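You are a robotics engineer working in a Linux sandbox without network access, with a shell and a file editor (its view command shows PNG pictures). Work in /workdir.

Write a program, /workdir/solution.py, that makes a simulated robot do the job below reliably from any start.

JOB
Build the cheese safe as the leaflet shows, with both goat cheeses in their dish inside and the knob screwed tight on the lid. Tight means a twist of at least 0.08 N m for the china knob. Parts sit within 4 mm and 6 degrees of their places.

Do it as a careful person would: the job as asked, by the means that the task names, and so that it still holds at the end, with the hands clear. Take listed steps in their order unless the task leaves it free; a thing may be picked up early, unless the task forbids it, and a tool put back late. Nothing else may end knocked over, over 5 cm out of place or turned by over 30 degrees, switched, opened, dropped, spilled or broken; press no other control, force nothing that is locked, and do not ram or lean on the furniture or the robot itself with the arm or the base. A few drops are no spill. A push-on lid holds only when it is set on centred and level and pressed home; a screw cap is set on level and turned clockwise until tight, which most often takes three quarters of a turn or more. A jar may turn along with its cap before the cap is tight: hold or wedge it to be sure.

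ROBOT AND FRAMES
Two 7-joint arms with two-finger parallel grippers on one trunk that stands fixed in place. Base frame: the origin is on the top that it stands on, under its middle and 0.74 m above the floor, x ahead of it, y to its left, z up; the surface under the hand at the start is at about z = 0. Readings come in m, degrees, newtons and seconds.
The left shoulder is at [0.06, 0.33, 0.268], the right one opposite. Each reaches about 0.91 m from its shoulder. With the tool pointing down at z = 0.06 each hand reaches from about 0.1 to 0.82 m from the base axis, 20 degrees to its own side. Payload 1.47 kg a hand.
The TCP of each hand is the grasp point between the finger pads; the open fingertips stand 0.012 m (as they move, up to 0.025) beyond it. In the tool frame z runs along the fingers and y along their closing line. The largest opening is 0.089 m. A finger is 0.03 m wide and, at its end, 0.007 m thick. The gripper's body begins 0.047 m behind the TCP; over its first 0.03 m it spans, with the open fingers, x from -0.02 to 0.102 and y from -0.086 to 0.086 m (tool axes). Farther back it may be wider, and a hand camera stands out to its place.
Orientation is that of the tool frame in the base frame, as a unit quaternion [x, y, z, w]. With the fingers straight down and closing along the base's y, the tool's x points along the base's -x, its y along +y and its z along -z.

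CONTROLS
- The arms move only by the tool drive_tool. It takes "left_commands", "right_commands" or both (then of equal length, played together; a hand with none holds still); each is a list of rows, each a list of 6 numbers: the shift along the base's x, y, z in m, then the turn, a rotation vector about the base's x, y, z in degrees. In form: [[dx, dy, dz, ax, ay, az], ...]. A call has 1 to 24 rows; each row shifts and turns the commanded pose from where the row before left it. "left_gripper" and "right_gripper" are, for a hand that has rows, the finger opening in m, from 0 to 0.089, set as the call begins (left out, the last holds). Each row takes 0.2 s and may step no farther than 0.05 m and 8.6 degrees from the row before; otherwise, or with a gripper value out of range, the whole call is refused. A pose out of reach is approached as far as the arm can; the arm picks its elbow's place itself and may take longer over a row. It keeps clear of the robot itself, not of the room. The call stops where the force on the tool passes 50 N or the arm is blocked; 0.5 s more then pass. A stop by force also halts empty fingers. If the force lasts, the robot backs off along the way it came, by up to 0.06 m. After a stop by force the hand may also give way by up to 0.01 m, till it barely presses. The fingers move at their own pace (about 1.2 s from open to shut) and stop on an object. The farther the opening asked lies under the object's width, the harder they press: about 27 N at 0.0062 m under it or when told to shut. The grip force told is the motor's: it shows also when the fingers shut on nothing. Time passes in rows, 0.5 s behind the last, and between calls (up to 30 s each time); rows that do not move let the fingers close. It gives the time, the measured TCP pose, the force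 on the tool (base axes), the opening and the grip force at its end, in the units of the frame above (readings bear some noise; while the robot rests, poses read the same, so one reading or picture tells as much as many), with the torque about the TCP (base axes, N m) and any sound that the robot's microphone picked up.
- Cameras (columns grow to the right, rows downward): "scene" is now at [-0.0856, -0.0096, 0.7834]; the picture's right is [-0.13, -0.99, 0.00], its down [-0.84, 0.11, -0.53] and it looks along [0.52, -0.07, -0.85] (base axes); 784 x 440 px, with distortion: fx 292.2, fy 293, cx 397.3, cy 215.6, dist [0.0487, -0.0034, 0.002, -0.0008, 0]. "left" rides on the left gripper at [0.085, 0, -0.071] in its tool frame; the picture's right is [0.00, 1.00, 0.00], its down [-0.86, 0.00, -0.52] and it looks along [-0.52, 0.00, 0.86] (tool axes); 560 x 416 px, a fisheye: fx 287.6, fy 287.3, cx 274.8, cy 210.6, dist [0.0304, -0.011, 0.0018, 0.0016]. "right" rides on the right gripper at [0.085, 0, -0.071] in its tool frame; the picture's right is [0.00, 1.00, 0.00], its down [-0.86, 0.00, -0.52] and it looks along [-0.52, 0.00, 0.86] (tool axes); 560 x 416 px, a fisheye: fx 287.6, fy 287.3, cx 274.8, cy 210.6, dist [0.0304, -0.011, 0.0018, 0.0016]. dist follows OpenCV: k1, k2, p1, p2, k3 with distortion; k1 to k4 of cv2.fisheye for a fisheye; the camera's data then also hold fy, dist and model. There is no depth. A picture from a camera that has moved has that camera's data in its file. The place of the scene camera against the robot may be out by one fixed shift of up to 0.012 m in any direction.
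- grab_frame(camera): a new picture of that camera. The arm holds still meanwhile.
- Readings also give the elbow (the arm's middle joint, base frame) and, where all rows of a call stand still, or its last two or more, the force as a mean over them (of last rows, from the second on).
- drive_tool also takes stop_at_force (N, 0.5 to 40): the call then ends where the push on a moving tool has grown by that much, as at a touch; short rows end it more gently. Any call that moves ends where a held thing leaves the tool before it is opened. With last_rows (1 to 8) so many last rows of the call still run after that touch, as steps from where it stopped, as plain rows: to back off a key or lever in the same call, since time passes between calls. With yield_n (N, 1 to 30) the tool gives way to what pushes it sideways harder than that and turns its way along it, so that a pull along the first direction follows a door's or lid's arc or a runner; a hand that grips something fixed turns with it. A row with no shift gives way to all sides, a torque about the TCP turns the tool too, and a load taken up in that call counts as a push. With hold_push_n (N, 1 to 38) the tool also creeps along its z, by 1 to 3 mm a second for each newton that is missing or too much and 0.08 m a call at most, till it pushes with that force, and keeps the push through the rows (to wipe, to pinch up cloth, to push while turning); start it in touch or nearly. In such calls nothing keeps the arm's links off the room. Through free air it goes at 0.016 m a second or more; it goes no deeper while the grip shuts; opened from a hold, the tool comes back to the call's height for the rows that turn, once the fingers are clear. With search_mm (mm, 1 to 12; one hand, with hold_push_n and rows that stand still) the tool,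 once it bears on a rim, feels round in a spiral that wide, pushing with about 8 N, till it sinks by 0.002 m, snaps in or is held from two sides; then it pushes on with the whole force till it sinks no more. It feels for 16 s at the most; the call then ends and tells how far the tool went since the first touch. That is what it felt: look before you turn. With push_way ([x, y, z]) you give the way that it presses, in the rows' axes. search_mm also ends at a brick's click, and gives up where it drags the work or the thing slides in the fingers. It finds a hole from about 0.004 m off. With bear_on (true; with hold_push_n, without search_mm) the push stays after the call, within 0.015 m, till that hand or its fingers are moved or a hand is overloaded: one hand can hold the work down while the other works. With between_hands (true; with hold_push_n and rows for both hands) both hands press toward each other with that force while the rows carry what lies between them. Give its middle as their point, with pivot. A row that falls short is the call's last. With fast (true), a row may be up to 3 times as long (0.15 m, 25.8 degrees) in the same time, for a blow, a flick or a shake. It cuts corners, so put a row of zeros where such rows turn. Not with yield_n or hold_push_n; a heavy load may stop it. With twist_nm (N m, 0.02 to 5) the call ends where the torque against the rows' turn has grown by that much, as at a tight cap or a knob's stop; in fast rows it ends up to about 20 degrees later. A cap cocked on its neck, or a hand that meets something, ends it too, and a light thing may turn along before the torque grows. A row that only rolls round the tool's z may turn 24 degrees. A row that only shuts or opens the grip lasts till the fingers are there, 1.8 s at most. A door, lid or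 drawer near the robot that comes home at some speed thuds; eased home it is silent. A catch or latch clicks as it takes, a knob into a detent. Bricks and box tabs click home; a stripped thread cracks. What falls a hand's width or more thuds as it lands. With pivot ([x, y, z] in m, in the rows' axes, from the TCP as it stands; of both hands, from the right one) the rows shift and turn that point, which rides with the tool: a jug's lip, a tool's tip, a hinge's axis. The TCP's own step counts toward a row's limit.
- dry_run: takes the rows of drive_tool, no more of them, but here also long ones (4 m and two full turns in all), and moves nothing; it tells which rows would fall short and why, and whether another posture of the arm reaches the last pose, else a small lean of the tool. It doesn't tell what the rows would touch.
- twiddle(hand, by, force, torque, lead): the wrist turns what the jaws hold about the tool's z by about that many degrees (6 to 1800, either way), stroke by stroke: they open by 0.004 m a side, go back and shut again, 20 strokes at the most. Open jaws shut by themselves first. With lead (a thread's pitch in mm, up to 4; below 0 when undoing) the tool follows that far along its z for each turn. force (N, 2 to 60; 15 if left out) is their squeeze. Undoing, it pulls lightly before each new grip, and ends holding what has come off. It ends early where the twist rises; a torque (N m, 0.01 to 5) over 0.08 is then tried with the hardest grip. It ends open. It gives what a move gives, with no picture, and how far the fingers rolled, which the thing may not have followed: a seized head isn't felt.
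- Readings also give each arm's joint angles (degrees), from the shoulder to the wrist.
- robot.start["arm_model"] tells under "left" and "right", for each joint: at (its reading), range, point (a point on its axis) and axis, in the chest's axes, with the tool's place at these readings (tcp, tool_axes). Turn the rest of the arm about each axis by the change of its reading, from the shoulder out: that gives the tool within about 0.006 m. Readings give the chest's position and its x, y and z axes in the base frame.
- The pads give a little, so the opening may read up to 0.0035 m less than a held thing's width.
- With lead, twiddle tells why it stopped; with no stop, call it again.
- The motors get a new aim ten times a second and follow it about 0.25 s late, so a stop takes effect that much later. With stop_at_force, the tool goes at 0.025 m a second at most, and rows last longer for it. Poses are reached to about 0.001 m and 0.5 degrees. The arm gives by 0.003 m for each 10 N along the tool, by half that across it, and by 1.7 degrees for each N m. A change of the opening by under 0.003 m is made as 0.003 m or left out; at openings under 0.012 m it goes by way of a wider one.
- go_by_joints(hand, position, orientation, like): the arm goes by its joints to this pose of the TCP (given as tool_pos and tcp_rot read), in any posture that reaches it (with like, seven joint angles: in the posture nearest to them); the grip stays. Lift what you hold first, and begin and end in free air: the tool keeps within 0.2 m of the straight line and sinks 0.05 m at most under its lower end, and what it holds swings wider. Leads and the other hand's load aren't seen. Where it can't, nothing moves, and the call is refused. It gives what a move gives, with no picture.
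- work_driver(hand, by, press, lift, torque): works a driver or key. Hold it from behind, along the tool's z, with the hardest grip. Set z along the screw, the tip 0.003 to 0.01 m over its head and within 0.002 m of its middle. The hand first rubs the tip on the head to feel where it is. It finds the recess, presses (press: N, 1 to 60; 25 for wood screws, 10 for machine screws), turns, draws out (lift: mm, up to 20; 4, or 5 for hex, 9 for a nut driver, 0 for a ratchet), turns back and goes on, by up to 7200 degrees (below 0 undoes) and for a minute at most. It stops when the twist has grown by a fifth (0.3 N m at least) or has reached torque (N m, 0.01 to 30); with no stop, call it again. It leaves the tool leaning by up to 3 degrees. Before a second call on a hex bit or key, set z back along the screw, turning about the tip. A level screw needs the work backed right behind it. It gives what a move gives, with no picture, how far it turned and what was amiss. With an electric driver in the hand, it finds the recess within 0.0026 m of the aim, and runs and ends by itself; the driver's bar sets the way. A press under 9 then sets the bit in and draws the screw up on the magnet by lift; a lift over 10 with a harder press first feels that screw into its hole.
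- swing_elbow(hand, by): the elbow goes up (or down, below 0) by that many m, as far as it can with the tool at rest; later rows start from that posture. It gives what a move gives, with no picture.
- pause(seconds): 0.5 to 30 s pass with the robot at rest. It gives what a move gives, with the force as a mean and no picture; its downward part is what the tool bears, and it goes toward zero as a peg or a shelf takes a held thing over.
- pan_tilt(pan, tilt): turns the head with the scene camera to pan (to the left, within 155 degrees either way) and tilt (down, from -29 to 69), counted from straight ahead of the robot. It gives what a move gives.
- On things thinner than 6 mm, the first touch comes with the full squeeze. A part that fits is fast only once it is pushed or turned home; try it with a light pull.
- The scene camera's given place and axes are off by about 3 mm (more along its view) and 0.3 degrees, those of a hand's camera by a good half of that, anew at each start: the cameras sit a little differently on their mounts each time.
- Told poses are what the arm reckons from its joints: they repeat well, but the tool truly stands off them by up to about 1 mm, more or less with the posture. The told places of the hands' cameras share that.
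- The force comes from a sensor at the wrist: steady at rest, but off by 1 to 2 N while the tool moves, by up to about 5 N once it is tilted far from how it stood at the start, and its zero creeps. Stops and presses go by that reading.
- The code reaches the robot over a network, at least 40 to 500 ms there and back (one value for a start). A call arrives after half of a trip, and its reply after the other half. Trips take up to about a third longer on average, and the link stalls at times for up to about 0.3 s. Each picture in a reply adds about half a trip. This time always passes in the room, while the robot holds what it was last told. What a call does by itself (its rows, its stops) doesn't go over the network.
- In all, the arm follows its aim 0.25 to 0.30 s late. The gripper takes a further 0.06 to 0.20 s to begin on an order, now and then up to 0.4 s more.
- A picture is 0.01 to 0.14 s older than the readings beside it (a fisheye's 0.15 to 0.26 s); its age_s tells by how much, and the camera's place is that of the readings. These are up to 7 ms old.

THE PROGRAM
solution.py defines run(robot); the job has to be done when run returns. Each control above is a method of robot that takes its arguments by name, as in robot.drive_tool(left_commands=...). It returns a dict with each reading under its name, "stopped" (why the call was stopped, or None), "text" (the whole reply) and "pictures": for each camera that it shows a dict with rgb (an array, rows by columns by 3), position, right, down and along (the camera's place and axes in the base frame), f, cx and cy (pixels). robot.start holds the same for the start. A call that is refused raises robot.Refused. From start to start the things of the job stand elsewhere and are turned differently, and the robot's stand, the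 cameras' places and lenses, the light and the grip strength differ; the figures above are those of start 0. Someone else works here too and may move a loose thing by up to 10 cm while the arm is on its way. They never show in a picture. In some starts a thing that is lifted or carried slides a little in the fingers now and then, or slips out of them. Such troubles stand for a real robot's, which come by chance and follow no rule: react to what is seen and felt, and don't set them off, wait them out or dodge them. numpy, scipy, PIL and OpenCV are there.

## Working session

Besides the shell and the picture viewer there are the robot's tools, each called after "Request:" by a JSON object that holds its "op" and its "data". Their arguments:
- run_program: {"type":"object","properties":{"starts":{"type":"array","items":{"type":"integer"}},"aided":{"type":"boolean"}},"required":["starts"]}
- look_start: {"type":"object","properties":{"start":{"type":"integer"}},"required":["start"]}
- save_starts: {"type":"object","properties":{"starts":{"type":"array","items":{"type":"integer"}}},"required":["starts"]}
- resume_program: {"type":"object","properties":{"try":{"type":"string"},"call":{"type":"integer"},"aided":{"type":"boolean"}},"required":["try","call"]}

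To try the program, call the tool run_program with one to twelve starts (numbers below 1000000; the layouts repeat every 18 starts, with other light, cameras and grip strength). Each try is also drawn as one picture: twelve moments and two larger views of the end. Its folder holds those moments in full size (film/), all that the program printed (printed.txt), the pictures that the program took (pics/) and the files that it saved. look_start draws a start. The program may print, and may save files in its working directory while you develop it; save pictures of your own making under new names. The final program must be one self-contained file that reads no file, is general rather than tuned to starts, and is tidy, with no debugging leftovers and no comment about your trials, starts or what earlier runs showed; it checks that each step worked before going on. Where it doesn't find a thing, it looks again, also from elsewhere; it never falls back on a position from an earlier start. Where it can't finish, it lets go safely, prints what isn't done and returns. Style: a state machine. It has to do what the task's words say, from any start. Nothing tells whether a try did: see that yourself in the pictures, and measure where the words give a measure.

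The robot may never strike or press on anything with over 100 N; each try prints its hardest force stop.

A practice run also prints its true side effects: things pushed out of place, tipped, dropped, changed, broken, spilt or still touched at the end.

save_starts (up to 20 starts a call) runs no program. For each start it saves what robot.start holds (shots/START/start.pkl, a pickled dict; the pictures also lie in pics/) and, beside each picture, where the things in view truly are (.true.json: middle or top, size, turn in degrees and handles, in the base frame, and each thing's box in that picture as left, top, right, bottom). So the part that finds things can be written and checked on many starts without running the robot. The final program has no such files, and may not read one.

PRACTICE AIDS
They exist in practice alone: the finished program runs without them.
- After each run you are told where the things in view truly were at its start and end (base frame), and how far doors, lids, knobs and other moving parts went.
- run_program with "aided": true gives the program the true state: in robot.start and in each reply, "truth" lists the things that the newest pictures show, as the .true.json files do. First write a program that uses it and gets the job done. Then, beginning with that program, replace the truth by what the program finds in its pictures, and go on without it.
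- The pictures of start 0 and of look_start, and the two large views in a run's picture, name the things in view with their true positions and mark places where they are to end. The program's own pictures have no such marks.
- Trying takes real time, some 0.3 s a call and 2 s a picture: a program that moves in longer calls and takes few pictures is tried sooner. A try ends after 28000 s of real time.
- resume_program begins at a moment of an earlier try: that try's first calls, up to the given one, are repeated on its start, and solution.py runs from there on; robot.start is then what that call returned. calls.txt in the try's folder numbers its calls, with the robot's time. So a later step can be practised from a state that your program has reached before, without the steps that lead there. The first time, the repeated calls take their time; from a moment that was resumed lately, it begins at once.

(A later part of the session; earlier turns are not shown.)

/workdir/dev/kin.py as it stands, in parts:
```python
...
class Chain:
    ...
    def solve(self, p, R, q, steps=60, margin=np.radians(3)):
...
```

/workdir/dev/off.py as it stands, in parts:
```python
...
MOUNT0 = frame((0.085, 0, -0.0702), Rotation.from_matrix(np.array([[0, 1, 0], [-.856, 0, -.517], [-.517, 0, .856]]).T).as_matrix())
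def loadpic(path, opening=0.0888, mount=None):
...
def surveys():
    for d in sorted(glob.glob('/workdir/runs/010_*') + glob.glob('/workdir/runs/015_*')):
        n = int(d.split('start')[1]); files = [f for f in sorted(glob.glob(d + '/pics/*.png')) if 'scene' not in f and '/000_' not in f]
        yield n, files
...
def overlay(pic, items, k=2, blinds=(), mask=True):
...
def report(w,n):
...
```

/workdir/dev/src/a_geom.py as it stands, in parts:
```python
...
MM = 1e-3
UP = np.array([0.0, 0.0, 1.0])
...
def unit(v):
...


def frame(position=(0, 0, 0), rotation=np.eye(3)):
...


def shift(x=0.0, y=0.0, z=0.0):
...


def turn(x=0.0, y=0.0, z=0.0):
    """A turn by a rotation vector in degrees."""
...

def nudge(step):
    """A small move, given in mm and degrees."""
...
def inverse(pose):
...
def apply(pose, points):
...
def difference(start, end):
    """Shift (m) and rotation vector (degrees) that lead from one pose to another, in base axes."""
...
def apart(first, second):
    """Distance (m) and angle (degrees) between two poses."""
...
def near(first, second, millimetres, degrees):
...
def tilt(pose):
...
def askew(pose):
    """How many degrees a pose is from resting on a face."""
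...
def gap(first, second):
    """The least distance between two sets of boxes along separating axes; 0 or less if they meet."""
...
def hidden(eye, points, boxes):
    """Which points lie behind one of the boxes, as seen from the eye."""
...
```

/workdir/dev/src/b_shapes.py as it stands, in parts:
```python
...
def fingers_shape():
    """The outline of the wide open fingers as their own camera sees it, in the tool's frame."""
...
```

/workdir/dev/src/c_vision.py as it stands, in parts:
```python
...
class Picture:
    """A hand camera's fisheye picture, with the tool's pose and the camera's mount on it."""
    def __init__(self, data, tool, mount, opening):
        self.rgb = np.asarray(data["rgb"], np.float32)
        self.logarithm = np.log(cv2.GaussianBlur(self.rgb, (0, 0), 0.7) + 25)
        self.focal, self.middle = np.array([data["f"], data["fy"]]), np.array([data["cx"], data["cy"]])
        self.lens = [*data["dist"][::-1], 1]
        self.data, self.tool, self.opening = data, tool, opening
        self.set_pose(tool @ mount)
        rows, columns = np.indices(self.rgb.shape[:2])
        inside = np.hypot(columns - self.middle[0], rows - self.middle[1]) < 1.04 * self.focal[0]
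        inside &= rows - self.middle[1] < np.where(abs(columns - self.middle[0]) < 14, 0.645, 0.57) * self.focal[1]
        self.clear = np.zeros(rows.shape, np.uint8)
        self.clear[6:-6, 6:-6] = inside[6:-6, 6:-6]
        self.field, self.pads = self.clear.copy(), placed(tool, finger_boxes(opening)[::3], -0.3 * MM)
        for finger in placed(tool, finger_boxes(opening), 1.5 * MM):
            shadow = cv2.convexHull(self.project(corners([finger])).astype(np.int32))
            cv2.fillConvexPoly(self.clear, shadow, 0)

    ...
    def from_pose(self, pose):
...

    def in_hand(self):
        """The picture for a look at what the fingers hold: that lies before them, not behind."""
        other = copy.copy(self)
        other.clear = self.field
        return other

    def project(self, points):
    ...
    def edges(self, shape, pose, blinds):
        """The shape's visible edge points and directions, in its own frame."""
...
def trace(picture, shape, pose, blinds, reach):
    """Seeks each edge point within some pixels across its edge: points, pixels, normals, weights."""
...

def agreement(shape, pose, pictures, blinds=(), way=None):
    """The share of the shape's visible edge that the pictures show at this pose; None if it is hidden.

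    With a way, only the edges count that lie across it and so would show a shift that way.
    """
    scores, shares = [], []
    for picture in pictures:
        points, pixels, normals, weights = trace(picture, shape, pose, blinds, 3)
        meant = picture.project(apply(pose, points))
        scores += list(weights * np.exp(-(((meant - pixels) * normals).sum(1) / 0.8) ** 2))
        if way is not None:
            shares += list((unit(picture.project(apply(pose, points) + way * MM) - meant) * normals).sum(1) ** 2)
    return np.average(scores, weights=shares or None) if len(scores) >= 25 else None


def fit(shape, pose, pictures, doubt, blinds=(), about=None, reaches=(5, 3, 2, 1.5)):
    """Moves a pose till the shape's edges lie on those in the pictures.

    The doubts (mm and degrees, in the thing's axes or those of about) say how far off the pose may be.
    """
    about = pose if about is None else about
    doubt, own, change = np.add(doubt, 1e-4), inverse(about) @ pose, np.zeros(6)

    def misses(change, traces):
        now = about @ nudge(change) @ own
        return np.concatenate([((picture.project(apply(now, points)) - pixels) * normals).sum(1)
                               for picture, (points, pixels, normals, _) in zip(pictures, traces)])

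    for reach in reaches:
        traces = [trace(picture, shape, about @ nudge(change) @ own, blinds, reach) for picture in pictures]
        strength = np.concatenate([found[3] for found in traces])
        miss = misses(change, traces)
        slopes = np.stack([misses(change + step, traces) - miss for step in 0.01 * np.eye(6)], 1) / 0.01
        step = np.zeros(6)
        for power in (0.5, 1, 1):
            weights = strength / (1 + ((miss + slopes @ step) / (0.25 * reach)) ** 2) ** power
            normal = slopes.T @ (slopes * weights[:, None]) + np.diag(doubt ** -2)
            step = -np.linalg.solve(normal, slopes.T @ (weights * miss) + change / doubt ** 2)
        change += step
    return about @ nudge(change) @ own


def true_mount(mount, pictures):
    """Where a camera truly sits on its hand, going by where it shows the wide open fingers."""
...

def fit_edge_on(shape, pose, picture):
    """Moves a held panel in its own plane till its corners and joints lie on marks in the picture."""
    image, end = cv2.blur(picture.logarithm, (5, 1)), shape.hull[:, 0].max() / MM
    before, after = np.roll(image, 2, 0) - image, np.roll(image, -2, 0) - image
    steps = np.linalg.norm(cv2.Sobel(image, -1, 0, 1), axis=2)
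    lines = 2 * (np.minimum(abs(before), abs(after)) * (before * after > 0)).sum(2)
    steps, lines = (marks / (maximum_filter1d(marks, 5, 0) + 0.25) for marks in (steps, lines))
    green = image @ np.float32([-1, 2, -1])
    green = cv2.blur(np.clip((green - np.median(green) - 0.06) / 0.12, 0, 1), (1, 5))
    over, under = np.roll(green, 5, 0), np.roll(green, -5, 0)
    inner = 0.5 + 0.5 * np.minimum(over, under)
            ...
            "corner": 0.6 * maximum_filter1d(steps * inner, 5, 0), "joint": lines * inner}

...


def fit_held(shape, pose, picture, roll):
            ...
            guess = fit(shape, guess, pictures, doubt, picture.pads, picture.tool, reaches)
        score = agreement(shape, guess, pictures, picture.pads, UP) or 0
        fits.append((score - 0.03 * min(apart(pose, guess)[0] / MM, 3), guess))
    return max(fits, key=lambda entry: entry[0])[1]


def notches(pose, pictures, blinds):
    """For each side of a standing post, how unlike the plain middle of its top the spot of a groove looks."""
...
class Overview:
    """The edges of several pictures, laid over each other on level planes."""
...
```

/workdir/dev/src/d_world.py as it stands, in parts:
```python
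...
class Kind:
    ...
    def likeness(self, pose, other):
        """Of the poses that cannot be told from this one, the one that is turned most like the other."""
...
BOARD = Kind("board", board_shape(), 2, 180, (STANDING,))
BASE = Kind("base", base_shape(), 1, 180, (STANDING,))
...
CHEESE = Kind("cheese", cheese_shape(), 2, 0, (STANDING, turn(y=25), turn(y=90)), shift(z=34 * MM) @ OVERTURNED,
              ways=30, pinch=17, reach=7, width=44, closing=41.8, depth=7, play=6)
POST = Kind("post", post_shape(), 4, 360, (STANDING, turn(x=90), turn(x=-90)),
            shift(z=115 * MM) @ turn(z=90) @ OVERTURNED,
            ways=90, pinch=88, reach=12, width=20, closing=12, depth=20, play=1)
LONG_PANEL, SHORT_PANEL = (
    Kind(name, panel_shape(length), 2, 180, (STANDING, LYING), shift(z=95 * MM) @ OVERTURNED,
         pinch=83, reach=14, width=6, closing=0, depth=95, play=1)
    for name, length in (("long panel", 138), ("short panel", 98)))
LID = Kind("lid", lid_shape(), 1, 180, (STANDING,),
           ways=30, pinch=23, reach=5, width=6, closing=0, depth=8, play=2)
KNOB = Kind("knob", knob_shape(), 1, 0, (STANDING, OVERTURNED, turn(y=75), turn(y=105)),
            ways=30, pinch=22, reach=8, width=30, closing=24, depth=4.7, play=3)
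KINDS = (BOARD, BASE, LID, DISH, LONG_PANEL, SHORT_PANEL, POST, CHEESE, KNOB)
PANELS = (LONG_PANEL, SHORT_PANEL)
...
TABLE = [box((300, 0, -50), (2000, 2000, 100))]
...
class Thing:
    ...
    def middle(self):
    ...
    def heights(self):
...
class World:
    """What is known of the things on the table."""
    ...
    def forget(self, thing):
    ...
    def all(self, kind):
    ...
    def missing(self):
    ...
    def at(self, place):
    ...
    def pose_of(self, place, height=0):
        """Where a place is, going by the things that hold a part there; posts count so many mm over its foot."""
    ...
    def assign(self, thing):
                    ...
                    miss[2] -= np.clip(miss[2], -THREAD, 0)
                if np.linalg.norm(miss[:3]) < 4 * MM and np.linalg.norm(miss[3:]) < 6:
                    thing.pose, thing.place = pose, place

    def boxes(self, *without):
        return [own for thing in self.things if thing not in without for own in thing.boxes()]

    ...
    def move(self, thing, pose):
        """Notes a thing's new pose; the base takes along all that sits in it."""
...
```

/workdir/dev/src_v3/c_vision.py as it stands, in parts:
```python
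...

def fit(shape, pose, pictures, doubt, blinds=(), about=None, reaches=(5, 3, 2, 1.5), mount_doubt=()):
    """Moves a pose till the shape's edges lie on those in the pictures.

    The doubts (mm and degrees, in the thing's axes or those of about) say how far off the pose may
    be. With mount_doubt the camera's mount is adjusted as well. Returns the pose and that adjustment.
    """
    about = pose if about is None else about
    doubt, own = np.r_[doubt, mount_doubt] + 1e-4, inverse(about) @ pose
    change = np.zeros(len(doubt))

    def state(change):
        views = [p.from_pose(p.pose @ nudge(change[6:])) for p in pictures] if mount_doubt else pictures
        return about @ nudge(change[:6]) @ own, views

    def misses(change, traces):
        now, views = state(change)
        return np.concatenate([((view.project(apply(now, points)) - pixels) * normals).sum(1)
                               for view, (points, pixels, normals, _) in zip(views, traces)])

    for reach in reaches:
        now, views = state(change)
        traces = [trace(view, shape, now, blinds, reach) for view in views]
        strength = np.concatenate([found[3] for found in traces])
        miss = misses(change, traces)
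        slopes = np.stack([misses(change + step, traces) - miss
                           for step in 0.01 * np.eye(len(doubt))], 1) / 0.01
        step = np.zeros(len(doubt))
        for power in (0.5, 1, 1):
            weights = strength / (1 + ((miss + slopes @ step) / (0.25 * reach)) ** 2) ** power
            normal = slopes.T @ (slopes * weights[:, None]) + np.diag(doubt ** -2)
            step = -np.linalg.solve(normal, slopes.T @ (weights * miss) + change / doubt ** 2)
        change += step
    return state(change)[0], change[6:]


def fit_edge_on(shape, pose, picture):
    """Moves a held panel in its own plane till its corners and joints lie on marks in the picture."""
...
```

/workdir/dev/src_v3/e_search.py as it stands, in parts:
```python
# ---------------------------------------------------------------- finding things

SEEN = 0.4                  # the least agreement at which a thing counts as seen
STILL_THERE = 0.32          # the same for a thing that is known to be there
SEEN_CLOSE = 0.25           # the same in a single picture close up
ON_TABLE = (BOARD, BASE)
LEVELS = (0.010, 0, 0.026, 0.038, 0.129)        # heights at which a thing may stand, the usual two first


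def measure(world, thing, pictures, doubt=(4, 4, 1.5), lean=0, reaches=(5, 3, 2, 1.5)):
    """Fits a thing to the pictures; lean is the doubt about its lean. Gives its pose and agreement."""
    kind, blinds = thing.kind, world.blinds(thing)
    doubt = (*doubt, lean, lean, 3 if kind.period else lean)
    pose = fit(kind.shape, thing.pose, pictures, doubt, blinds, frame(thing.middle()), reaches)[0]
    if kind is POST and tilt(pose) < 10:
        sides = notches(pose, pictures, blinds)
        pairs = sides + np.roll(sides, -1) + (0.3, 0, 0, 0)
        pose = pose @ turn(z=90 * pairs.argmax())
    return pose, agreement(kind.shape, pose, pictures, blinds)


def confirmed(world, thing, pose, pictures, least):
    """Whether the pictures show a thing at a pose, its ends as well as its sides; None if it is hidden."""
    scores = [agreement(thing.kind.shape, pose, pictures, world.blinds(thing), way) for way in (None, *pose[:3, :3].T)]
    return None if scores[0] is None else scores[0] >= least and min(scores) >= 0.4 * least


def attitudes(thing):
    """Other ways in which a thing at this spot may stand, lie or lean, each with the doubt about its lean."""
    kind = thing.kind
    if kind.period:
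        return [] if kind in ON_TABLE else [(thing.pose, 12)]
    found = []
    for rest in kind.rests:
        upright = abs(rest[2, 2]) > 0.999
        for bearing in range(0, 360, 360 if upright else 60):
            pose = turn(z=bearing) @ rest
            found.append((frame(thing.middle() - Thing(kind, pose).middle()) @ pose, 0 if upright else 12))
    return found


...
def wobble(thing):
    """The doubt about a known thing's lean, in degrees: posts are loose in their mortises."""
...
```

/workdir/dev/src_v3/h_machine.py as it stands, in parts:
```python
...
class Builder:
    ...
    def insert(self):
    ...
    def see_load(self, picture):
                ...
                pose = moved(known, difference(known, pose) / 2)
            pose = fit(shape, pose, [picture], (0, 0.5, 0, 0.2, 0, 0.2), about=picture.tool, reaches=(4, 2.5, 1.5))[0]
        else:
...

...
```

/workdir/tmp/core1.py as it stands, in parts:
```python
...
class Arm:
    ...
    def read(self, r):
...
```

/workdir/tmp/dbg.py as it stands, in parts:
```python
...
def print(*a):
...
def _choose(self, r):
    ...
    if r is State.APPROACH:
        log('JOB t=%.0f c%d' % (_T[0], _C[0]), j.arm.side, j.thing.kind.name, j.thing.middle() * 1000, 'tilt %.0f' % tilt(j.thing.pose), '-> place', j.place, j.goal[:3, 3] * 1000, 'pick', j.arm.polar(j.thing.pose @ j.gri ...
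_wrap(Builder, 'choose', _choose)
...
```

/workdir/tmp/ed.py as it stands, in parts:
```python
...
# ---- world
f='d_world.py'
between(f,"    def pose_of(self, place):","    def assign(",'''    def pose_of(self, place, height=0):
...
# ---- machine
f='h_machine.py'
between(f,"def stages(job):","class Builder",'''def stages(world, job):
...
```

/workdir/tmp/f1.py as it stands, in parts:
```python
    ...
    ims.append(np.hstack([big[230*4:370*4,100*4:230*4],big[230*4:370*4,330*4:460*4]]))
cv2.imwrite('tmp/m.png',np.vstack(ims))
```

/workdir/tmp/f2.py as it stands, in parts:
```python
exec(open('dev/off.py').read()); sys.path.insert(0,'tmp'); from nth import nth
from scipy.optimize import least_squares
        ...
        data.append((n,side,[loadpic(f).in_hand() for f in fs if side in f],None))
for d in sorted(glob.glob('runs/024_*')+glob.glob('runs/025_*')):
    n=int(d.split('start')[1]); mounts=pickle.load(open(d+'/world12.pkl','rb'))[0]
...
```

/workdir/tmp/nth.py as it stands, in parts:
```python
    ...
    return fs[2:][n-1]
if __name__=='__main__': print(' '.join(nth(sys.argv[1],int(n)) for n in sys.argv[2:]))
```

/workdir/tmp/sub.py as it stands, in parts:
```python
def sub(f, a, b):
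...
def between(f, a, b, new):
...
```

```bash
cd /workdir && python - <<'E'
import sys; sys.path.insert(0,'tmp')
from sub import *
between('c_vision.py', 'def agreement(', 'def fit(shape', '''def agreement(shape, pose, pictures, blinds=(), ways=None):
    """The share of the shape's visible edge that the pictures show at this pose; None if it is hidden.

    Half of it is for the edges that lie across one way (the worst of those given, else of the thing's
    axes), so that the ends of a thing count as much as its long sides.
    """
    scores, shares = [], []
    for picture in pictures:
        points, pixels, normals, weights = trace(picture, shape, pose, blinds, 3)
        points = apply(pose, points)
        meant = picture.project(points)
        scores += list(weights * np.exp(-(((meant - pixels) * normals).sum(1) / 0.8) ** 2))
        shares.append([(unit(picture.project(points + way * MM) - meant) * normals).sum(1) ** 2 + 1e-9
                       for way in ways or pose[:3, :3].T])
    if len(scores) < 25:
        return None
    return (np.mean(scores) + min(np.average(scores, weights=share) for share in np.hstack(shares))) / 2


''')
sub('c_vision.py', "picture.pads, UP) or 0", "picture.pads, [UP]) or 0")
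sub('c_vision.py', "fits.append((score - 0.03 * min(apart(pose, guess)[0] / MM, 3), guess))", "fits.append((score - 0.02 * min(apart(pose, guess)[0] / MM, 3), guess))")
open('dev/src/e_search.py','w').write('''# ---------------------------------------------------------------- finding things

SEEN = 0.36                 # the least agreement at which a thing counts as found
STILL_THERE = 0.22          # the same for a thing that is known to be there
GONE = 0.12                 # under this a thing is plainly not there
ON_TABLE = (BOARD, BASE)


def measure(world, thing, pictures, doubt=(4, 4, 1.5), lean=None, reaches=(5, 3, 2, 1.5)):
    """Fits a thing to the pictures; lean is the doubt about its lean. Gives its pose and agreement."""
    kind, blinds = thing.kind, world.blinds(thing)
    if kind is POST and thing.place is not None:
        return measure_lean(world, thing, pictures)
    if lean is None:
        lean = 3 * (askew(thing.pose) > 1)
    spin = 3 if kind.period or abs(thing.pose[2, 2]) < 0.999 else 0
    doubt = (*doubt[:2], max(doubt[2], lean / 2), lean, lean, spin)
    pose = fit(kind.shape, thing.pose, pictures, doubt, blinds, frame(thing.middle()), reaches)
    if kind is POST and tilt(pose) < 10:
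        sides = notches(pose, pictures, blinds)
        pairs = sides + np.roll(sides, -1) + (0.3, 0, 0, 0)
        pose = pose @ turn(z=90 * pairs.argmax())
    return pose, agreement(kind.shape, pose, pictures, blinds)


def measure_lean(world, post, pictures):
    """The same for a post that stands in its mortise, where it can only wobble."""
    upright, blinds, fits = world.pose_of(post.place), world.blinds(post), []
    for start in (frame(upright[:3, 3], post.pose[:3, :3]), upright):
        pose = fit(POST.shape, start, pictures, (0.5, 0.5, 0.3, 1.5, 1.5, 1.5), blinds, reaches=(8, 5, 3, 2, 1.5))
        score = agreement(POST.shape, pose, pictures, blinds)
        if score is None:
            return post.pose, None
        fits.append((pose, score * near(pose, upright, 3, 6.5)))
    return max(fits, key=lambda entry: entry[1])


def attitudes(thing):
    """Other ways in which a thing at this spot may stand, lie or lean, each with the doubt about its lean."""
    kind = thing.kind
    if kind.period:
        return [] if kind in ON_TABLE else [(thing.pose, 12)]
    found = []
    for rest in kind.rests:
        upright = abs(rest[2, 2]) > 0.999
        for bearing in range(0, 360, 360 if upright else 60):
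            pose = turn(z=bearing) @ rest
            found.append((frame(thing.middle() - Thing(kind, pose).middle()) @ pose, 0 if upright else 12))
    return found


def settle(world, thing, pictures):
    """Gives a thing the attitude that best explains the pictures, and tells its agreement."""
    kind, best, others = thing.kind, (0, 0, thing.pose), world.boxes() + TABLE
    for pose, lean in [(thing.pose, 0)] + attitudes(thing):
        trial = Thing(kind, pose)
        for _ in range(2 if lean else 1):
            trial.pose, score = measure(world, trial, pictures, lean=lean)
        contact = gap(trial.boxes(), others)
        if score and contact > -5 * MM and (contact < 4 * MM or kind is LID):
            best = max(best, (score - 0.1 * (lean > 0), score, trial.pose), key=lambda entry: entry[0])
    thing.pose = best[2]
    if not kind.period and 1 < tilt(thing.pose) < 179:
        bearing = np.degrees(np.arctan2(thing.pose[1, 2], thing.pose[0, 2]))
        thing.pose = frame(thing.pose[:3, 3]) @ turn(z=bearing) @ turn(y=tilt(thing.pose))
    over = min((thing.heights().min() - level for level in world.levels(kind)), key=abs)
    if askew(thing.pose) < 0.1 and abs(over) < 4 * MM:
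        thing.pose = shift(z=-over) @ thing.pose
        thing.pose = measure(world, thing, pictures, (2, 2, 0))[0]
    return best[1]


def seek(world, kind, overview, rests, levels):
    """Adds to the world the missing things of a kind that the pictures show resting like this."""
    pictures, guesses = overview.pictures, []
    for rest, level in product(rests, levels):
        rest = shift(z=level - Thing(kind, rest).heights().min()) @ rest
        for _, pose in overview.guesses(kind.shape, rest, kind.period, 3 * kind.count + 4):
            thing = Thing(kind, pose)
            if -12 * MM < gap(thing.boxes(), world.boxes() + TABLE) < 15 * MM:
                thing.pose, score = measure(world, thing, pictures)
                guesses.append((score or 0, thing))
    shortlist = []
    for _, thing in sorted(guesses, key=lambda entry: -entry[0]):
        if all(apart(thing.pose, other.pose)[0] > 4 * MM for other in shortlist):
            shortlist.append(thing)
    scores = [(settle(world, thing, pictures), thing) for thing in shortlist[:2 * kind.count + 3]]
    for score, thing in sorted(scores, key=lambda entry: -entry[0]):
        if score >= SEEN and len(world.all(kind)) < kind.count and gap(thing.boxes(), world.boxes()) > -5 * MM:
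            world.things.append(thing)


def follow_base(world, base, overview):
    """Seeks the base after it has been moved; what sits in it has gone along."""
    bare = World()
    seek(bare, BASE, overview, BASE.rests, (0,))
    for found in bare.things:
        world.move(base, BASE.likeness(found.pose, base.pose))


def take_stock(world, pictures):
    """Checks the known things against the pictures, and seeks those that have gone or are unknown."""
    overview = Overview(pictures)
    for thing in [thing for kind in KINDS for thing in world.all(kind) if thing.place is None or kind is POST]:
        pose, score = measure(world, thing, pictures, (4, 4, 0))
        if score is None or score >= STILL_THERE:
            world.move(thing, thing.pose if score is None else pose)
        elif thing.kind is BASE:
            follow_base(world, thing, overview)
        elif thing.place is None:
            world.forget(thing)
    for kind in world.missing():
        seek(world, kind, overview, kind.rests[:1], world.levels(kind)[:2])
    for kind in world.missing():
        if kind not in ON_TABLE:
            seek(world, kind, overview, kind.rests if kind.period else kind.rests[:1], world.levels(kind))


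''')
sub('d_world.py', '''    def boxes(self, *without):''', '''    def levels(self, kind):
        """The heights at which a thing may rest, the usual two first."""
        if kind in (BOARD, BASE):
            return [0]
        tops = [thing.heights().max() for thing in self.all(BASE)]
        tops += [thing.pose[2, 3] + 16 * MM for thing in self.all(LID) if kind is KNOB]
        tops += [self.at(3).heights().max()] if self.at(3) and kind in (LID, *PANELS) else []
        return [22 * MM] * (kind is LID) + [10 * MM, 0] + tops

    def boxes(self, *without):''')
sub('d_world.py', "if np.linalg.norm(miss[:3]) < 4 * MM and", "if np.linalg.norm(miss[:3]) < (7 if thing.kind is POST else 4) * MM and")
sub('h_machine.py', "about=picture.tool, reaches=(4, 2.5, 1.5))[0]", "about=picture.tool, reaches=(4, 2.5, 1.5))")
E
cat > tmp/t5.py <<'E'
exec(open('dev/off.py').read()); sys.path.insert(0,'tmp'); from nth import nth
def first_survey(d):
    n=int(d.split('start')[1])
    if '/010' in d or '/015' in d: fs=dict(surveys())[n][:6]
    else: fs=[nth(d,k) for k in ((1,2,3,7,8,9) if d[5:8] in('024','025') else range(1,7))]
    pics=[]
    for side in ('right','left'):
        own=[f for f in fs if side in f]; m=true_mount(MOUNT0,[loadpic(f) for f in own]); pics+=[loadpic(f,mount=m) for f in own]
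    return n,pics
_settle=settle
def settle(w,t,p): t.score=_settle(w,t,p); return t.score
if __name__=='__main__':
  part=int(sys.argv[1]); ds=sorted(glob.glob('runs/010_*')+glob.glob('runs/015_*')+glob.glob('runs/024_*')+glob.glob('runs/025_*'))
  for d in ds[part::2]:
    n,pics=first_survey(d); t=time.time(); w=World(); take_stock(w,pics); first=report(w,n)
    again=min((measure(w,th,pics,(4,4,0))[1] or 1,th.kind.name[:5]) for th in w.things)
    false=[]
    if len(sys.argv)>2:
      ov=Overview(pics); SEEN0=SEEN; SEEN=0.01
      for k in KINDS[2:]:
        w2=World(); w2.things=list(w.things); k.count+=1; seek(w2,k,ov,k.rests if k.period else k.rests[:1],w.levels(k)); k.count-=1
        false.append(int(100*w2.things[-1].score) if len(w2.things)>len(w.things) else 0)
      SEEN=SEEN0
    print(n,first,'| again %.2f %s'%again,'false',false,'%.0fs'%(time.time()-t),flush=True)
E
(python tmp/t5.py 0 > tmp/t4_0.txt 2>&1 &  python tmp/t5.py 1 > tmp/t4_1.txt 2>&1; wait); cat tmp/t4_0.txt tmp/t4_1.txt
```

```text
19 board: 60 42 base: 58 lid: 55 dish: 55 long : 60 50 short: 51 49 post: 55 54 53(y-3) 49 chees: 78(t19/18) 75 knob: 70 | again 0.46 board false [] 26s
21 board: 64 61 base: 74 lid: 75(t1/0) dish: 65 long : 58 58 short: 58 53 post: 72 66(t1/0) 64 60 chees: 71(e2) 69 knob: 65 | again 0.52 short false [] 23s
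23 board: 67 55 base: 49 lid: 65 dish: 71 long : 56 53 short: 54(e3)(t3/0) 50 post: 63 56 55 52 chees: 83 82(e2)(t25/26) knob: 79 | again 0.50 base false [] 23s
25 board: 62 52 base: 60 lid: 67 dish: 64 long : 56 46 short: 46 46 post: 60 57 49(y3) 45 chees: 79(e2)(t1/0) 62 knob: 56 | again 0.45 short false [] 22s
27 board: 59 36 base: 54 lid: 51 dish: 51(e2) long : 56 48 short: 49 48 post: 71 65 59 58 chees: 66 65 knob: 61 | again 0.45 dish false [] 26s
29 board: MISSING 49 base: 40 lid: 46 dish: MISSING long : 52 47 short: 45 42 post: 55 53 52 48 chees: 49(t87/0) 42(e2)(t101/0) knob: 68 | again 0.38 base false [] 27s
31 board: 60 53 base: 60 lid: 59 dish: 67 long : 55 48 short: 53 51 post: 66 64 58 57 chees: 78(t20/20) 77 knob: 76 | again 0.49 long  false [] 25s
33 board: 59 53 base: 68 lid: 69 dish: 67 long : 47 43 short: 59 44 post: 65 63 58 57(e2)(y3) chees: 83 82 knob: 70 | again 0.43 long  false [] 26s
35 board: 64 53 base: 56 lid: 60 dish: 59 long : 59 56 short: 54 53 post: 67 65 64 62 chees: 70 60 knob: 59 | again 0.54 short false [] 24s
38 board: 48 44 base: 55 lid: 54 dish: 55(t1/0) long : 44 47(e3)(t3/0) short: 48(t2/0) 44 post: 56 55 50(y-4) 49 chees: 67 64 knob: 71 | again 0.43 short false [] 31s
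47 board: 40 38 base: 44 lid: 52 dish: 58 long : 49 45 short: 48(t2/0) 40 post: 58 55 52 48 chees: 71 71 knob: 71 | again 0.44 short false [] 25s
55 board: MISSING 55 base: 48(e2) lid: 51(e5) dish: 55(e5) long : 49(e2) 40(e3) short: 42(e3) 41 post: 58(e4) 55(e4) 54(e3) 51(e3) chees: 59(e10) 53(e4)(t0/18) knob: 55 | again 0.39 long  false [] 25s
57 board: 68 61 base: 72 lid: 66 dish: 67 long : 55 52 short: 54 50 post: 67 64 63 58 chees: 80(t2/0) 75 knob: 73 | again 0.50 long  false [] 24s
59 board: 65 38 base: 47 lid: 50 dish: 49 long : 52 50 short: 57(e2)(t2/0) 49 post: 57 56 55 55 chees: 65(t26/26) 57 knob: 54 | again 0.40 board false [] 26s
20 board: 57 37 base: 54 lid: 51 dish: 58 long : 50 46 short: 52 46 post: 56 54 52 52 chees: 81 67 knob: 76 | again 0.46 long  false [] 24s
22 board: 67 43 base: 62 lid: 60 dish: 59 long : 57 56 short: 54 48 post: 63 60 59 50(y8) chees: 73 63 knob: 68 | again 0.46 board false [] 25s
24 board: 51 41 base: 59 lid: 74 dish: 66 long : 59 50 short: 53 51 post: 56 56 54 50 chees: 77 76 knob: MISSING | again 0.41 post false [] 29s
26 board: 69 50 base: 57 lid: 51 dish: 57 long : 54 52 short: 57(t2/0) 50 post: 60 59 59 58 chees: 75(t23/26) 62 knob: 68 | again 0.48 lid false [] 25s
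28 board: 71 59 base: 67 lid: 61 dish: 64 long : 57 53 short: 58 56 post: 62 62 61 59 chees: 77 75 knob: 66(e2)(t180/180) | again 0.47 board false [] 26s
30 board: 46 44 base: 53 lid: 62 dish: 60 long : 51 47 short: 46 45 post: 60 59 54 44(y4)(t3/0) chees: 81(t28/30) 80(t75/102) knob: 75 | again 0.45 short false [] 25s
32 board: 53 37 base: 53 lid: 51 dish: 60 long : MISSING 44 short: 39 36 post: 46 43(y-3) 40(e3)(y-6)(t1/0) 38 chees: 80 73 knob: 66 | again 0.37 short false [] 31s
34 board: 48 38 base: MISSING lid: 49 dish: 51 long : 49 47 short: 47(t3/0) 45 post: 56 55 53 43(e3)(y6)(t1/0) chees: 62(e3)(t2/0) 61(t2/0) knob: 48 | again 0.31 board false [] 26s
36 board: 61 55 base: 50 lid: 62 dish: 67 long : 52 48(e2) short: 44 41 post: 59 58 55 53 chees: 89(t2/0) 86 knob: 75 | again 0.41 short false [] 24s
39 board: 65 54 base: 72 lid: 69 dish: 63 long : 53 53 short: 48 46 post: 63 61(t1/0) 54 54 chees: 70 55 knob: 67 | again 0.46 short false [] 26s
54 board: 65 53 base: 54 lid: 67 dish: 67 long : 56 54 short: 52 50 post: 60 57 57 53 chees: 77 77(e2)(t1/0) knob: 75 | again 0.50 short false [] 25s
56 board: 59 46 base: 54 lid: 50(e2) dish: 48 long : 50 49 short: 52(e4)(t4/0) 49 post: 54 53 52 49 chees: 60 55 knob: 54 | again 0.46 base false [] 24s
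58 board: 49 42 base: 66 lid: 60 dish: 68 long : 58 54 short: 59 56 post: MISSING 70 69 68 chees: 86 79 knob: 75 | again 0.42 board false [] 34s
60 board: 55 52 base: 52 lid: 75 dish: 68 long : 50 49 short: 45 37 post: 57(e2) 56(e2) 54 50(e4)(t2/0) chees: 80 71 knob: 73 | again 0.37 short false [] 23s
```

```bash
cd /workdir && python - <<'E'
import sys; sys.path.insert(0,'tmp')
from sub import *
between('c_vision.py', 'def fit(shape', 'def fit_edge_on', '''def fit(shape, pose, pictures, doubt, blinds=(), about=None, reaches=(5, 3, 2, 1.5), mount_doubt=()):
    """Moves a pose till the shape's edges lie on those in the pictures.

    The doubts (mm and degrees, in the thing's axes or those of about) say how far off the pose may be.
    With mount_doubt (in the tool's axes) the camera's mount is fitted too, and is given with the pose.
    """
    about = pose if about is None else about
    doubt, own = np.r_[doubt, mount_doubt] + 1e-4, inverse(about) @ pose
    change = np.zeros(len(doubt))

    def state(change):
        views = [p.from_pose(p.tool @ nudge(change[6:]) @ p.mount) if mount_doubt else p for p in pictures]
        return about @ nudge(change[:6]) @ own, views

    def misses(change, traces):
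        now, views = state(change)
        return np.concatenate([((view.project(apply(now, points)) - pixels) * normals).sum(1)
                               for view, (points, pixels, normals, _) in zip(views, traces)])

    for reach in reaches:
        now, views = state(change)
        traces = [trace(view, shape, now, blinds, reach) for view in views]
        strength = np.concatenate([found[3] for found in traces])
        miss = misses(change, traces)
        slopes = np.stack([misses(change + step, traces) - miss for step in 0.01 * np.eye(len(doubt))], 1) / 0.01
        step = np.zeros(len(doubt))
        for power in (0.5, 1, 1):
            weights = strength / (1 + ((miss + slopes @ step) / (0.25 * reach)) ** 2) ** power
            normal = slopes.T @ (slopes * weights[:, None]) + np.diag(doubt ** -2)
            step = -np.linalg.solve(normal, slopes.T @ (weights * miss) + change / doubt ** 2)
        change += step
    pose = state(change)[0]
    return (pose, nudge(change[6:]) @ pictures[0].mount) if mount_doubt else pose


''')
sub('c_vision.py', "self.data, self.tool, self.opening = data, tool, opening", "self.data, self.tool, self.mount, self.opening = data, tool, mount, opening")
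sub('c_vision.py', '''    def in_hand(self):''', '''    def remounted(self, mount):
        return Picture(self.data, self.tool, mount, self.opening)

    def in_hand(self):''')
s=open('dev/src/e_search.py').read()
s+='''def mount_by_fingers(pictures):
    """Where a camera truly sits on its hand, going by where it shows the wide open fingers."""
    mount, fingers = pictures[0].mount, fingers_shape()
    views = [picture.in_hand().from_pose(mount) for picture in pictures]
    fits = [fit(fingers, nudge((*start, 0, 0, 0)), views, (2, 2, 2, 0, 0, 0))
            for start in product((-2, 2), (-1, 1), (-2, 2))]
    scores = [agreement(fingers, pose, views) or 0 for pose in fits]
    return inverse(fits[np.argmax(scores)]) @ mount if max(scores) > 0.5 else mount


def mount_by_base(base, pictures):
    """How a camera is truly turned on its hand, going by views of the base from several sides."""
    pose, mount = fit(BASE.shape, base.pose, pictures, (5, 5, 0, 0, 0, 2), reaches=(8, 5, 3, 2, 1.5, 1.5),
                      mount_doubt=(0.3, 0.3, 0.3, 0.3, 0.3, 0.3))
    score = agreement(BASE.shape, pose, [picture.remounted(mount) for picture in pictures])
    if not near(mount, pictures[0].mount, 4, 1.2) or (score or 0) < SEEN:
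        return pictures[0].mount
    base.pose = pose
    return mount


'''
open('dev/src/e_search.py','w').write(s)
E
cat > tmp/t5.py <<'E'
exec(open('dev/off.py').read()); sys.path.insert(0,'tmp'); from nth import nth
def first_survey(d):
    n=int(d.split('start')[1]); pics=[]; w=World(); info=''
    for k0 in (1,7):
        own=[loadpic(nth(d,k)) for k in range(k0,k0+6)]; m=mount_by_fingers(own[:3]); own=[p.remounted(m) for p in own]
        if not w.things: seek(w,BASE,Overview(own[:3]),BASE.rests,(0,))
        m2=mount_by_base(w.things[0],own); pics+=[p.remounted(m2) for p in own[:3]]
        info+=' %s %s'%(((m2@inverse(m))[:3,3]*1000).round(1),difference(m,m2)[3:])
    return n,pics,info
_settle=settle
def settle(w,t,p): t.score=_settle(w,t,p); return t.score
if __name__=='__main__':
  part=int(sys.argv[1]); ds=sorted(glob.glob('runs/024_*')+glob.glob('runs/025_*')+glob.glob('runs/018_*'))
  for d in ds[part::2]:
    t=time.time(); n,pics,info=first_survey(d); w=World(); take_stock(w,pics); first=report(w,n)
    again=min((measure(w,th,pics,(4,4,0))[1] or 1,th.kind.name[:5]) for th in w.things)
    false=[]
    if len(sys.argv)>2:
      ov=Overview(pics); SEEN0=SEEN; SEEN=0.01
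      for k in KINDS[2:]:
        w2=World(); w2.things=list(w.things); k.count+=1; seek(w2,k,ov,k.rests if k.period else k.rests[:1],w.levels(k)); k.count-=1
        false.append(int(100*w2.things[-1].score) if len(w2.things)>len(w.things) else 0)
      SEEN=SEEN0
    print(n,first,'| again %.2f %s'%again,'false',false,'%.0fs'%(time.time()-t),info,flush=True)
E
(timeout 570 python tmp/t5.py 0 1 > tmp/t4_0.txt 2>&1 &  timeout 570 python tmp/t5.py 1 1 > tmp/t4_1.txt 2>&1; wait); cat tmp/t4_0.txt tmp/t4_1.txt
```

```text
11 board: 55 41 base: 64 lid: 68 dish: 71 long : 56 52 short: 56 55 post: 64 63 61 60 chees: 86 83 knob: 80 | again 0.53 long  false [32, 0, 50, 43, 0, 39, 28] 78s  [ 0.1 -0.  -0.9] [-0.19 -0.15 -0.07] [ 0.3  0.2 -0.3] [-0.09 -0.07 -0.01]
38 board: 46 46 base: 66 lid: 61 dish: 63 long : 50 48 short: 53 50 post: 56 56 54 48 chees: 74 72 knob: 81 | again 0.44 board false [35, 34, 39, 45, 33, 36, 38] 76s  [-0.  -0.  -0.3] [-0.08 -0.2  -0.03] [-0.1  0.  -0.4] [-0.15  0.16 -0.03]
47 board: 64 41 base: 56 lid: 54 dish: 62 long : 52 49 short: 55(e2)(t2/0) 47 post: 60 57 56 56 chees: 74 73 knob: 74 | again 0.47 short false [0, 0, 48, 0, 0, 40, 40] 74s  [ 0.5 -0.   0. ] [ 0.07 -0.13 -0.19] [ 0.3  0.6 -0.2] [0.07 0.04 0.17]
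55 board: 55 53 base: 67 lid: 71 dish: 70 long : 51 51(e2) short: 45 44 post: 62 62(e3)(y4) 51(y3) 50 chees: 89(t17/18) 88 knob: 72 | again 0.43 short false [0, 28, 42, 0, 39, 39, 38] 78s  [-0.1  0.3  0.1] [-0.11 -0.05  0.06] [-0.4 -0.  -0.5] [-0.29  0.14 -0.44]
57 board: 74 62 base: 74 lid: 68 dish: 66 long : 60 57 short: 57 49 post: 71 68 64 62 chees: 80(t2/0) 77 knob: 71 | again 0.50 short false [0, 0, 34, 41, 0, 38, 20] 76s  [-0.1  0.1 -0.3] [-0.15  0.12  0.06] [-0.1  0.4 -0. ] [ 0.06 -0.01 -0.09]
59 board: 64 54 base: 50 lid: 63 dish: 71 long : 51 48 short: 47 46 post: 65 62 61 58 chees: 81 76(e2)(t26/26) knob: 78 | again 0.46 short false [0, 27, 40, 39, 33, 37, 38] 79s  [ 0.3 -0.1 -0.1] [ 0.01 -0.26 -0.13] [-0.  -0.1 -0.1] [ 0.    0.04 -0.15]
16 board: 64 55 base: 60 lid: 73 dish: 68 long : 57 55 short: 56 53 post: 66 66 65 63 chees: 81 76 knob: 75 | again 0.54 short false [0, 28, 51, 42, 31, 38, 56] 80s  [-0.1 -0.2 -0.1] [-0.08  0.05  0.02] [ 0.  -0.1 -0.3] [-0.21 -0.06  0.12]
39 board: 63 58 base: 72 lid: 75(t1/0) dish: 61 long : 55 53 short: 51 47 post: 68 60 60 59 chees: 67 66 knob: 63 | again 0.47 short false [0, 0, 45, 39, 0, 41, 31] 77s  [ 0.4  0.6 -0.1] [ 0.07 -0.11  0.05] [-0.2  0.3  0.2] [ 0.06  0.2  -0.19]
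54 board: 63 57 base: 57 lid: 68 dish: 72 long : 59 55 short: 58 52 post: 64 62 62 60 chees: 86 86 knob: 85 | again 0.51 short false [0, 25, 36, 35, 29, 42, 46] 74s  [0.2 0.3 0.4] [ 0.13 -0.2   0.05] [-0.   0.7 -0. ] [ 0.04 -0.02  0.28]
56 board: 60 51 base: 52 lid: 54(e2) dish: 43 long : 54 52 short: 53(e3)(t3/0) 52 post: 59 55 53 53 chees: 61 60 knob: 54 | again 0.44 dish false [31, 27, 50, 45, 27, 34, 28] 74s  [ 0.4  0.3 -0. ] [-0.18  0.04  0.11] [ 0.4  0.7 -0.2] [ 0.21 -0.12 -0.01]
58 board: 61 40 base: 67 lid: 51 dish: 61 long : 58 52 short: 56 53 post: 65 63 62 38(e25)(y87) chees: 78 77 knob: 81 | again 0.37 post false [0, 24, 0, 43, 31, 40, 33] 85s  [ 0.2  0.3 -0.1] [-0.19 -0.19 -0.03] [ 0.1  0.7 -0.7] [ 0.17 -0.07  0.11]
60 board: 68 49 base: 55 lid: 74 dish: 66 long : 58 58 short: 51 50 post: 64 61 58 56 chees: 78(t3/0) 66 knob: 79 | again 0.50 short false [0, 25, 41, 40, 26, 38, 30] 77s  [-0.2  0.  -0.3] [-0.2   0.12  0.09] [0.  0.3 0.1] [-0.15  0.06 -0.21]
```

```bash
cd /workdir && cat > tmp/t6.py <<'E'
exec(open('tmp/t5.py').read().split("if __name__")[0])
ims=[]
for d in ('runs/018_start16','runs/025_start56'):
    n,pics,info=first_survey(d); w=World(); take_stock(w,pics); ov=Overview(pics); SEEN0=SEEN; SEEN=0.01; items=[]
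    for k in (LONG_PANEL,SHORT_PANEL,CHEESE,KNOB,POST):
        w2=World(); w2.things=list(w.things); k.count+=1; seek(w2,k,ov,k.rests if k.period else k.rests[:1],w.levels(k)); k.count-=1
        if len(w2.things)>len(w.things):
            t=w2.things[-1]; print(n,k.name,'%.2f'%t.score,t.middle()*1000,'tilt %.0f'%tilt(t.pose),[len(p.edges(k.shape,t.pose,w.blinds(t))[0]) for p in pics]); items.append((k.shape,t.pose))
    SEEN=SEEN0
    ims.append(np.hstack([overlay(pics[i],items,1,mask=False) for i in (1,2,4)]))
cv2.imwrite('tmp/m.png',np.vstack(ims))
E
python tmp/t6.py
```

```text
16 long panel 0.51 [458.06 261.07  57.5 ] tilt 0 [0, 38, 106, 106, 106, 106]
16 short panel 0.42 [ 468.82 -411.38   28.75] tilt 90 [53, 40, 38, 0, 14, 18]
16 cheese 0.38 [557.71 -45.45  28.17] tilt 32 [60, 60, 60, 60, 60, 39]
16 knob 0.56 [ 671.26 -365.57   18.66] tilt 75 [0, 0, 70, 0, 0, 0]
16 post 0.31 [241.14 152.15  83.5 ] tilt 0 [0, 29, 87, 98, 99, 80]
56 long panel 0.50 [403.61 353.05  62.13] tilt 0 [0, 0, 127, 136, 154, 124]
56 short panel 0.45 [502.9  372.64  60.01] tilt 1 [0, 0, 76, 109, 111, 58]
56 cheese 0.35 [610.64  53.19  29.98] tilt 32 [18, 60, 21, 60, 32, 32]
56 knob 0.28 [567.89  64.82  15.5 ] tilt 0 [31, 79, 70, 76, 69, 73]
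56 post 0.27 [275.09 371.76  83.5 ] tilt 0 [0, 0, 21, 140, 121, 64]
```

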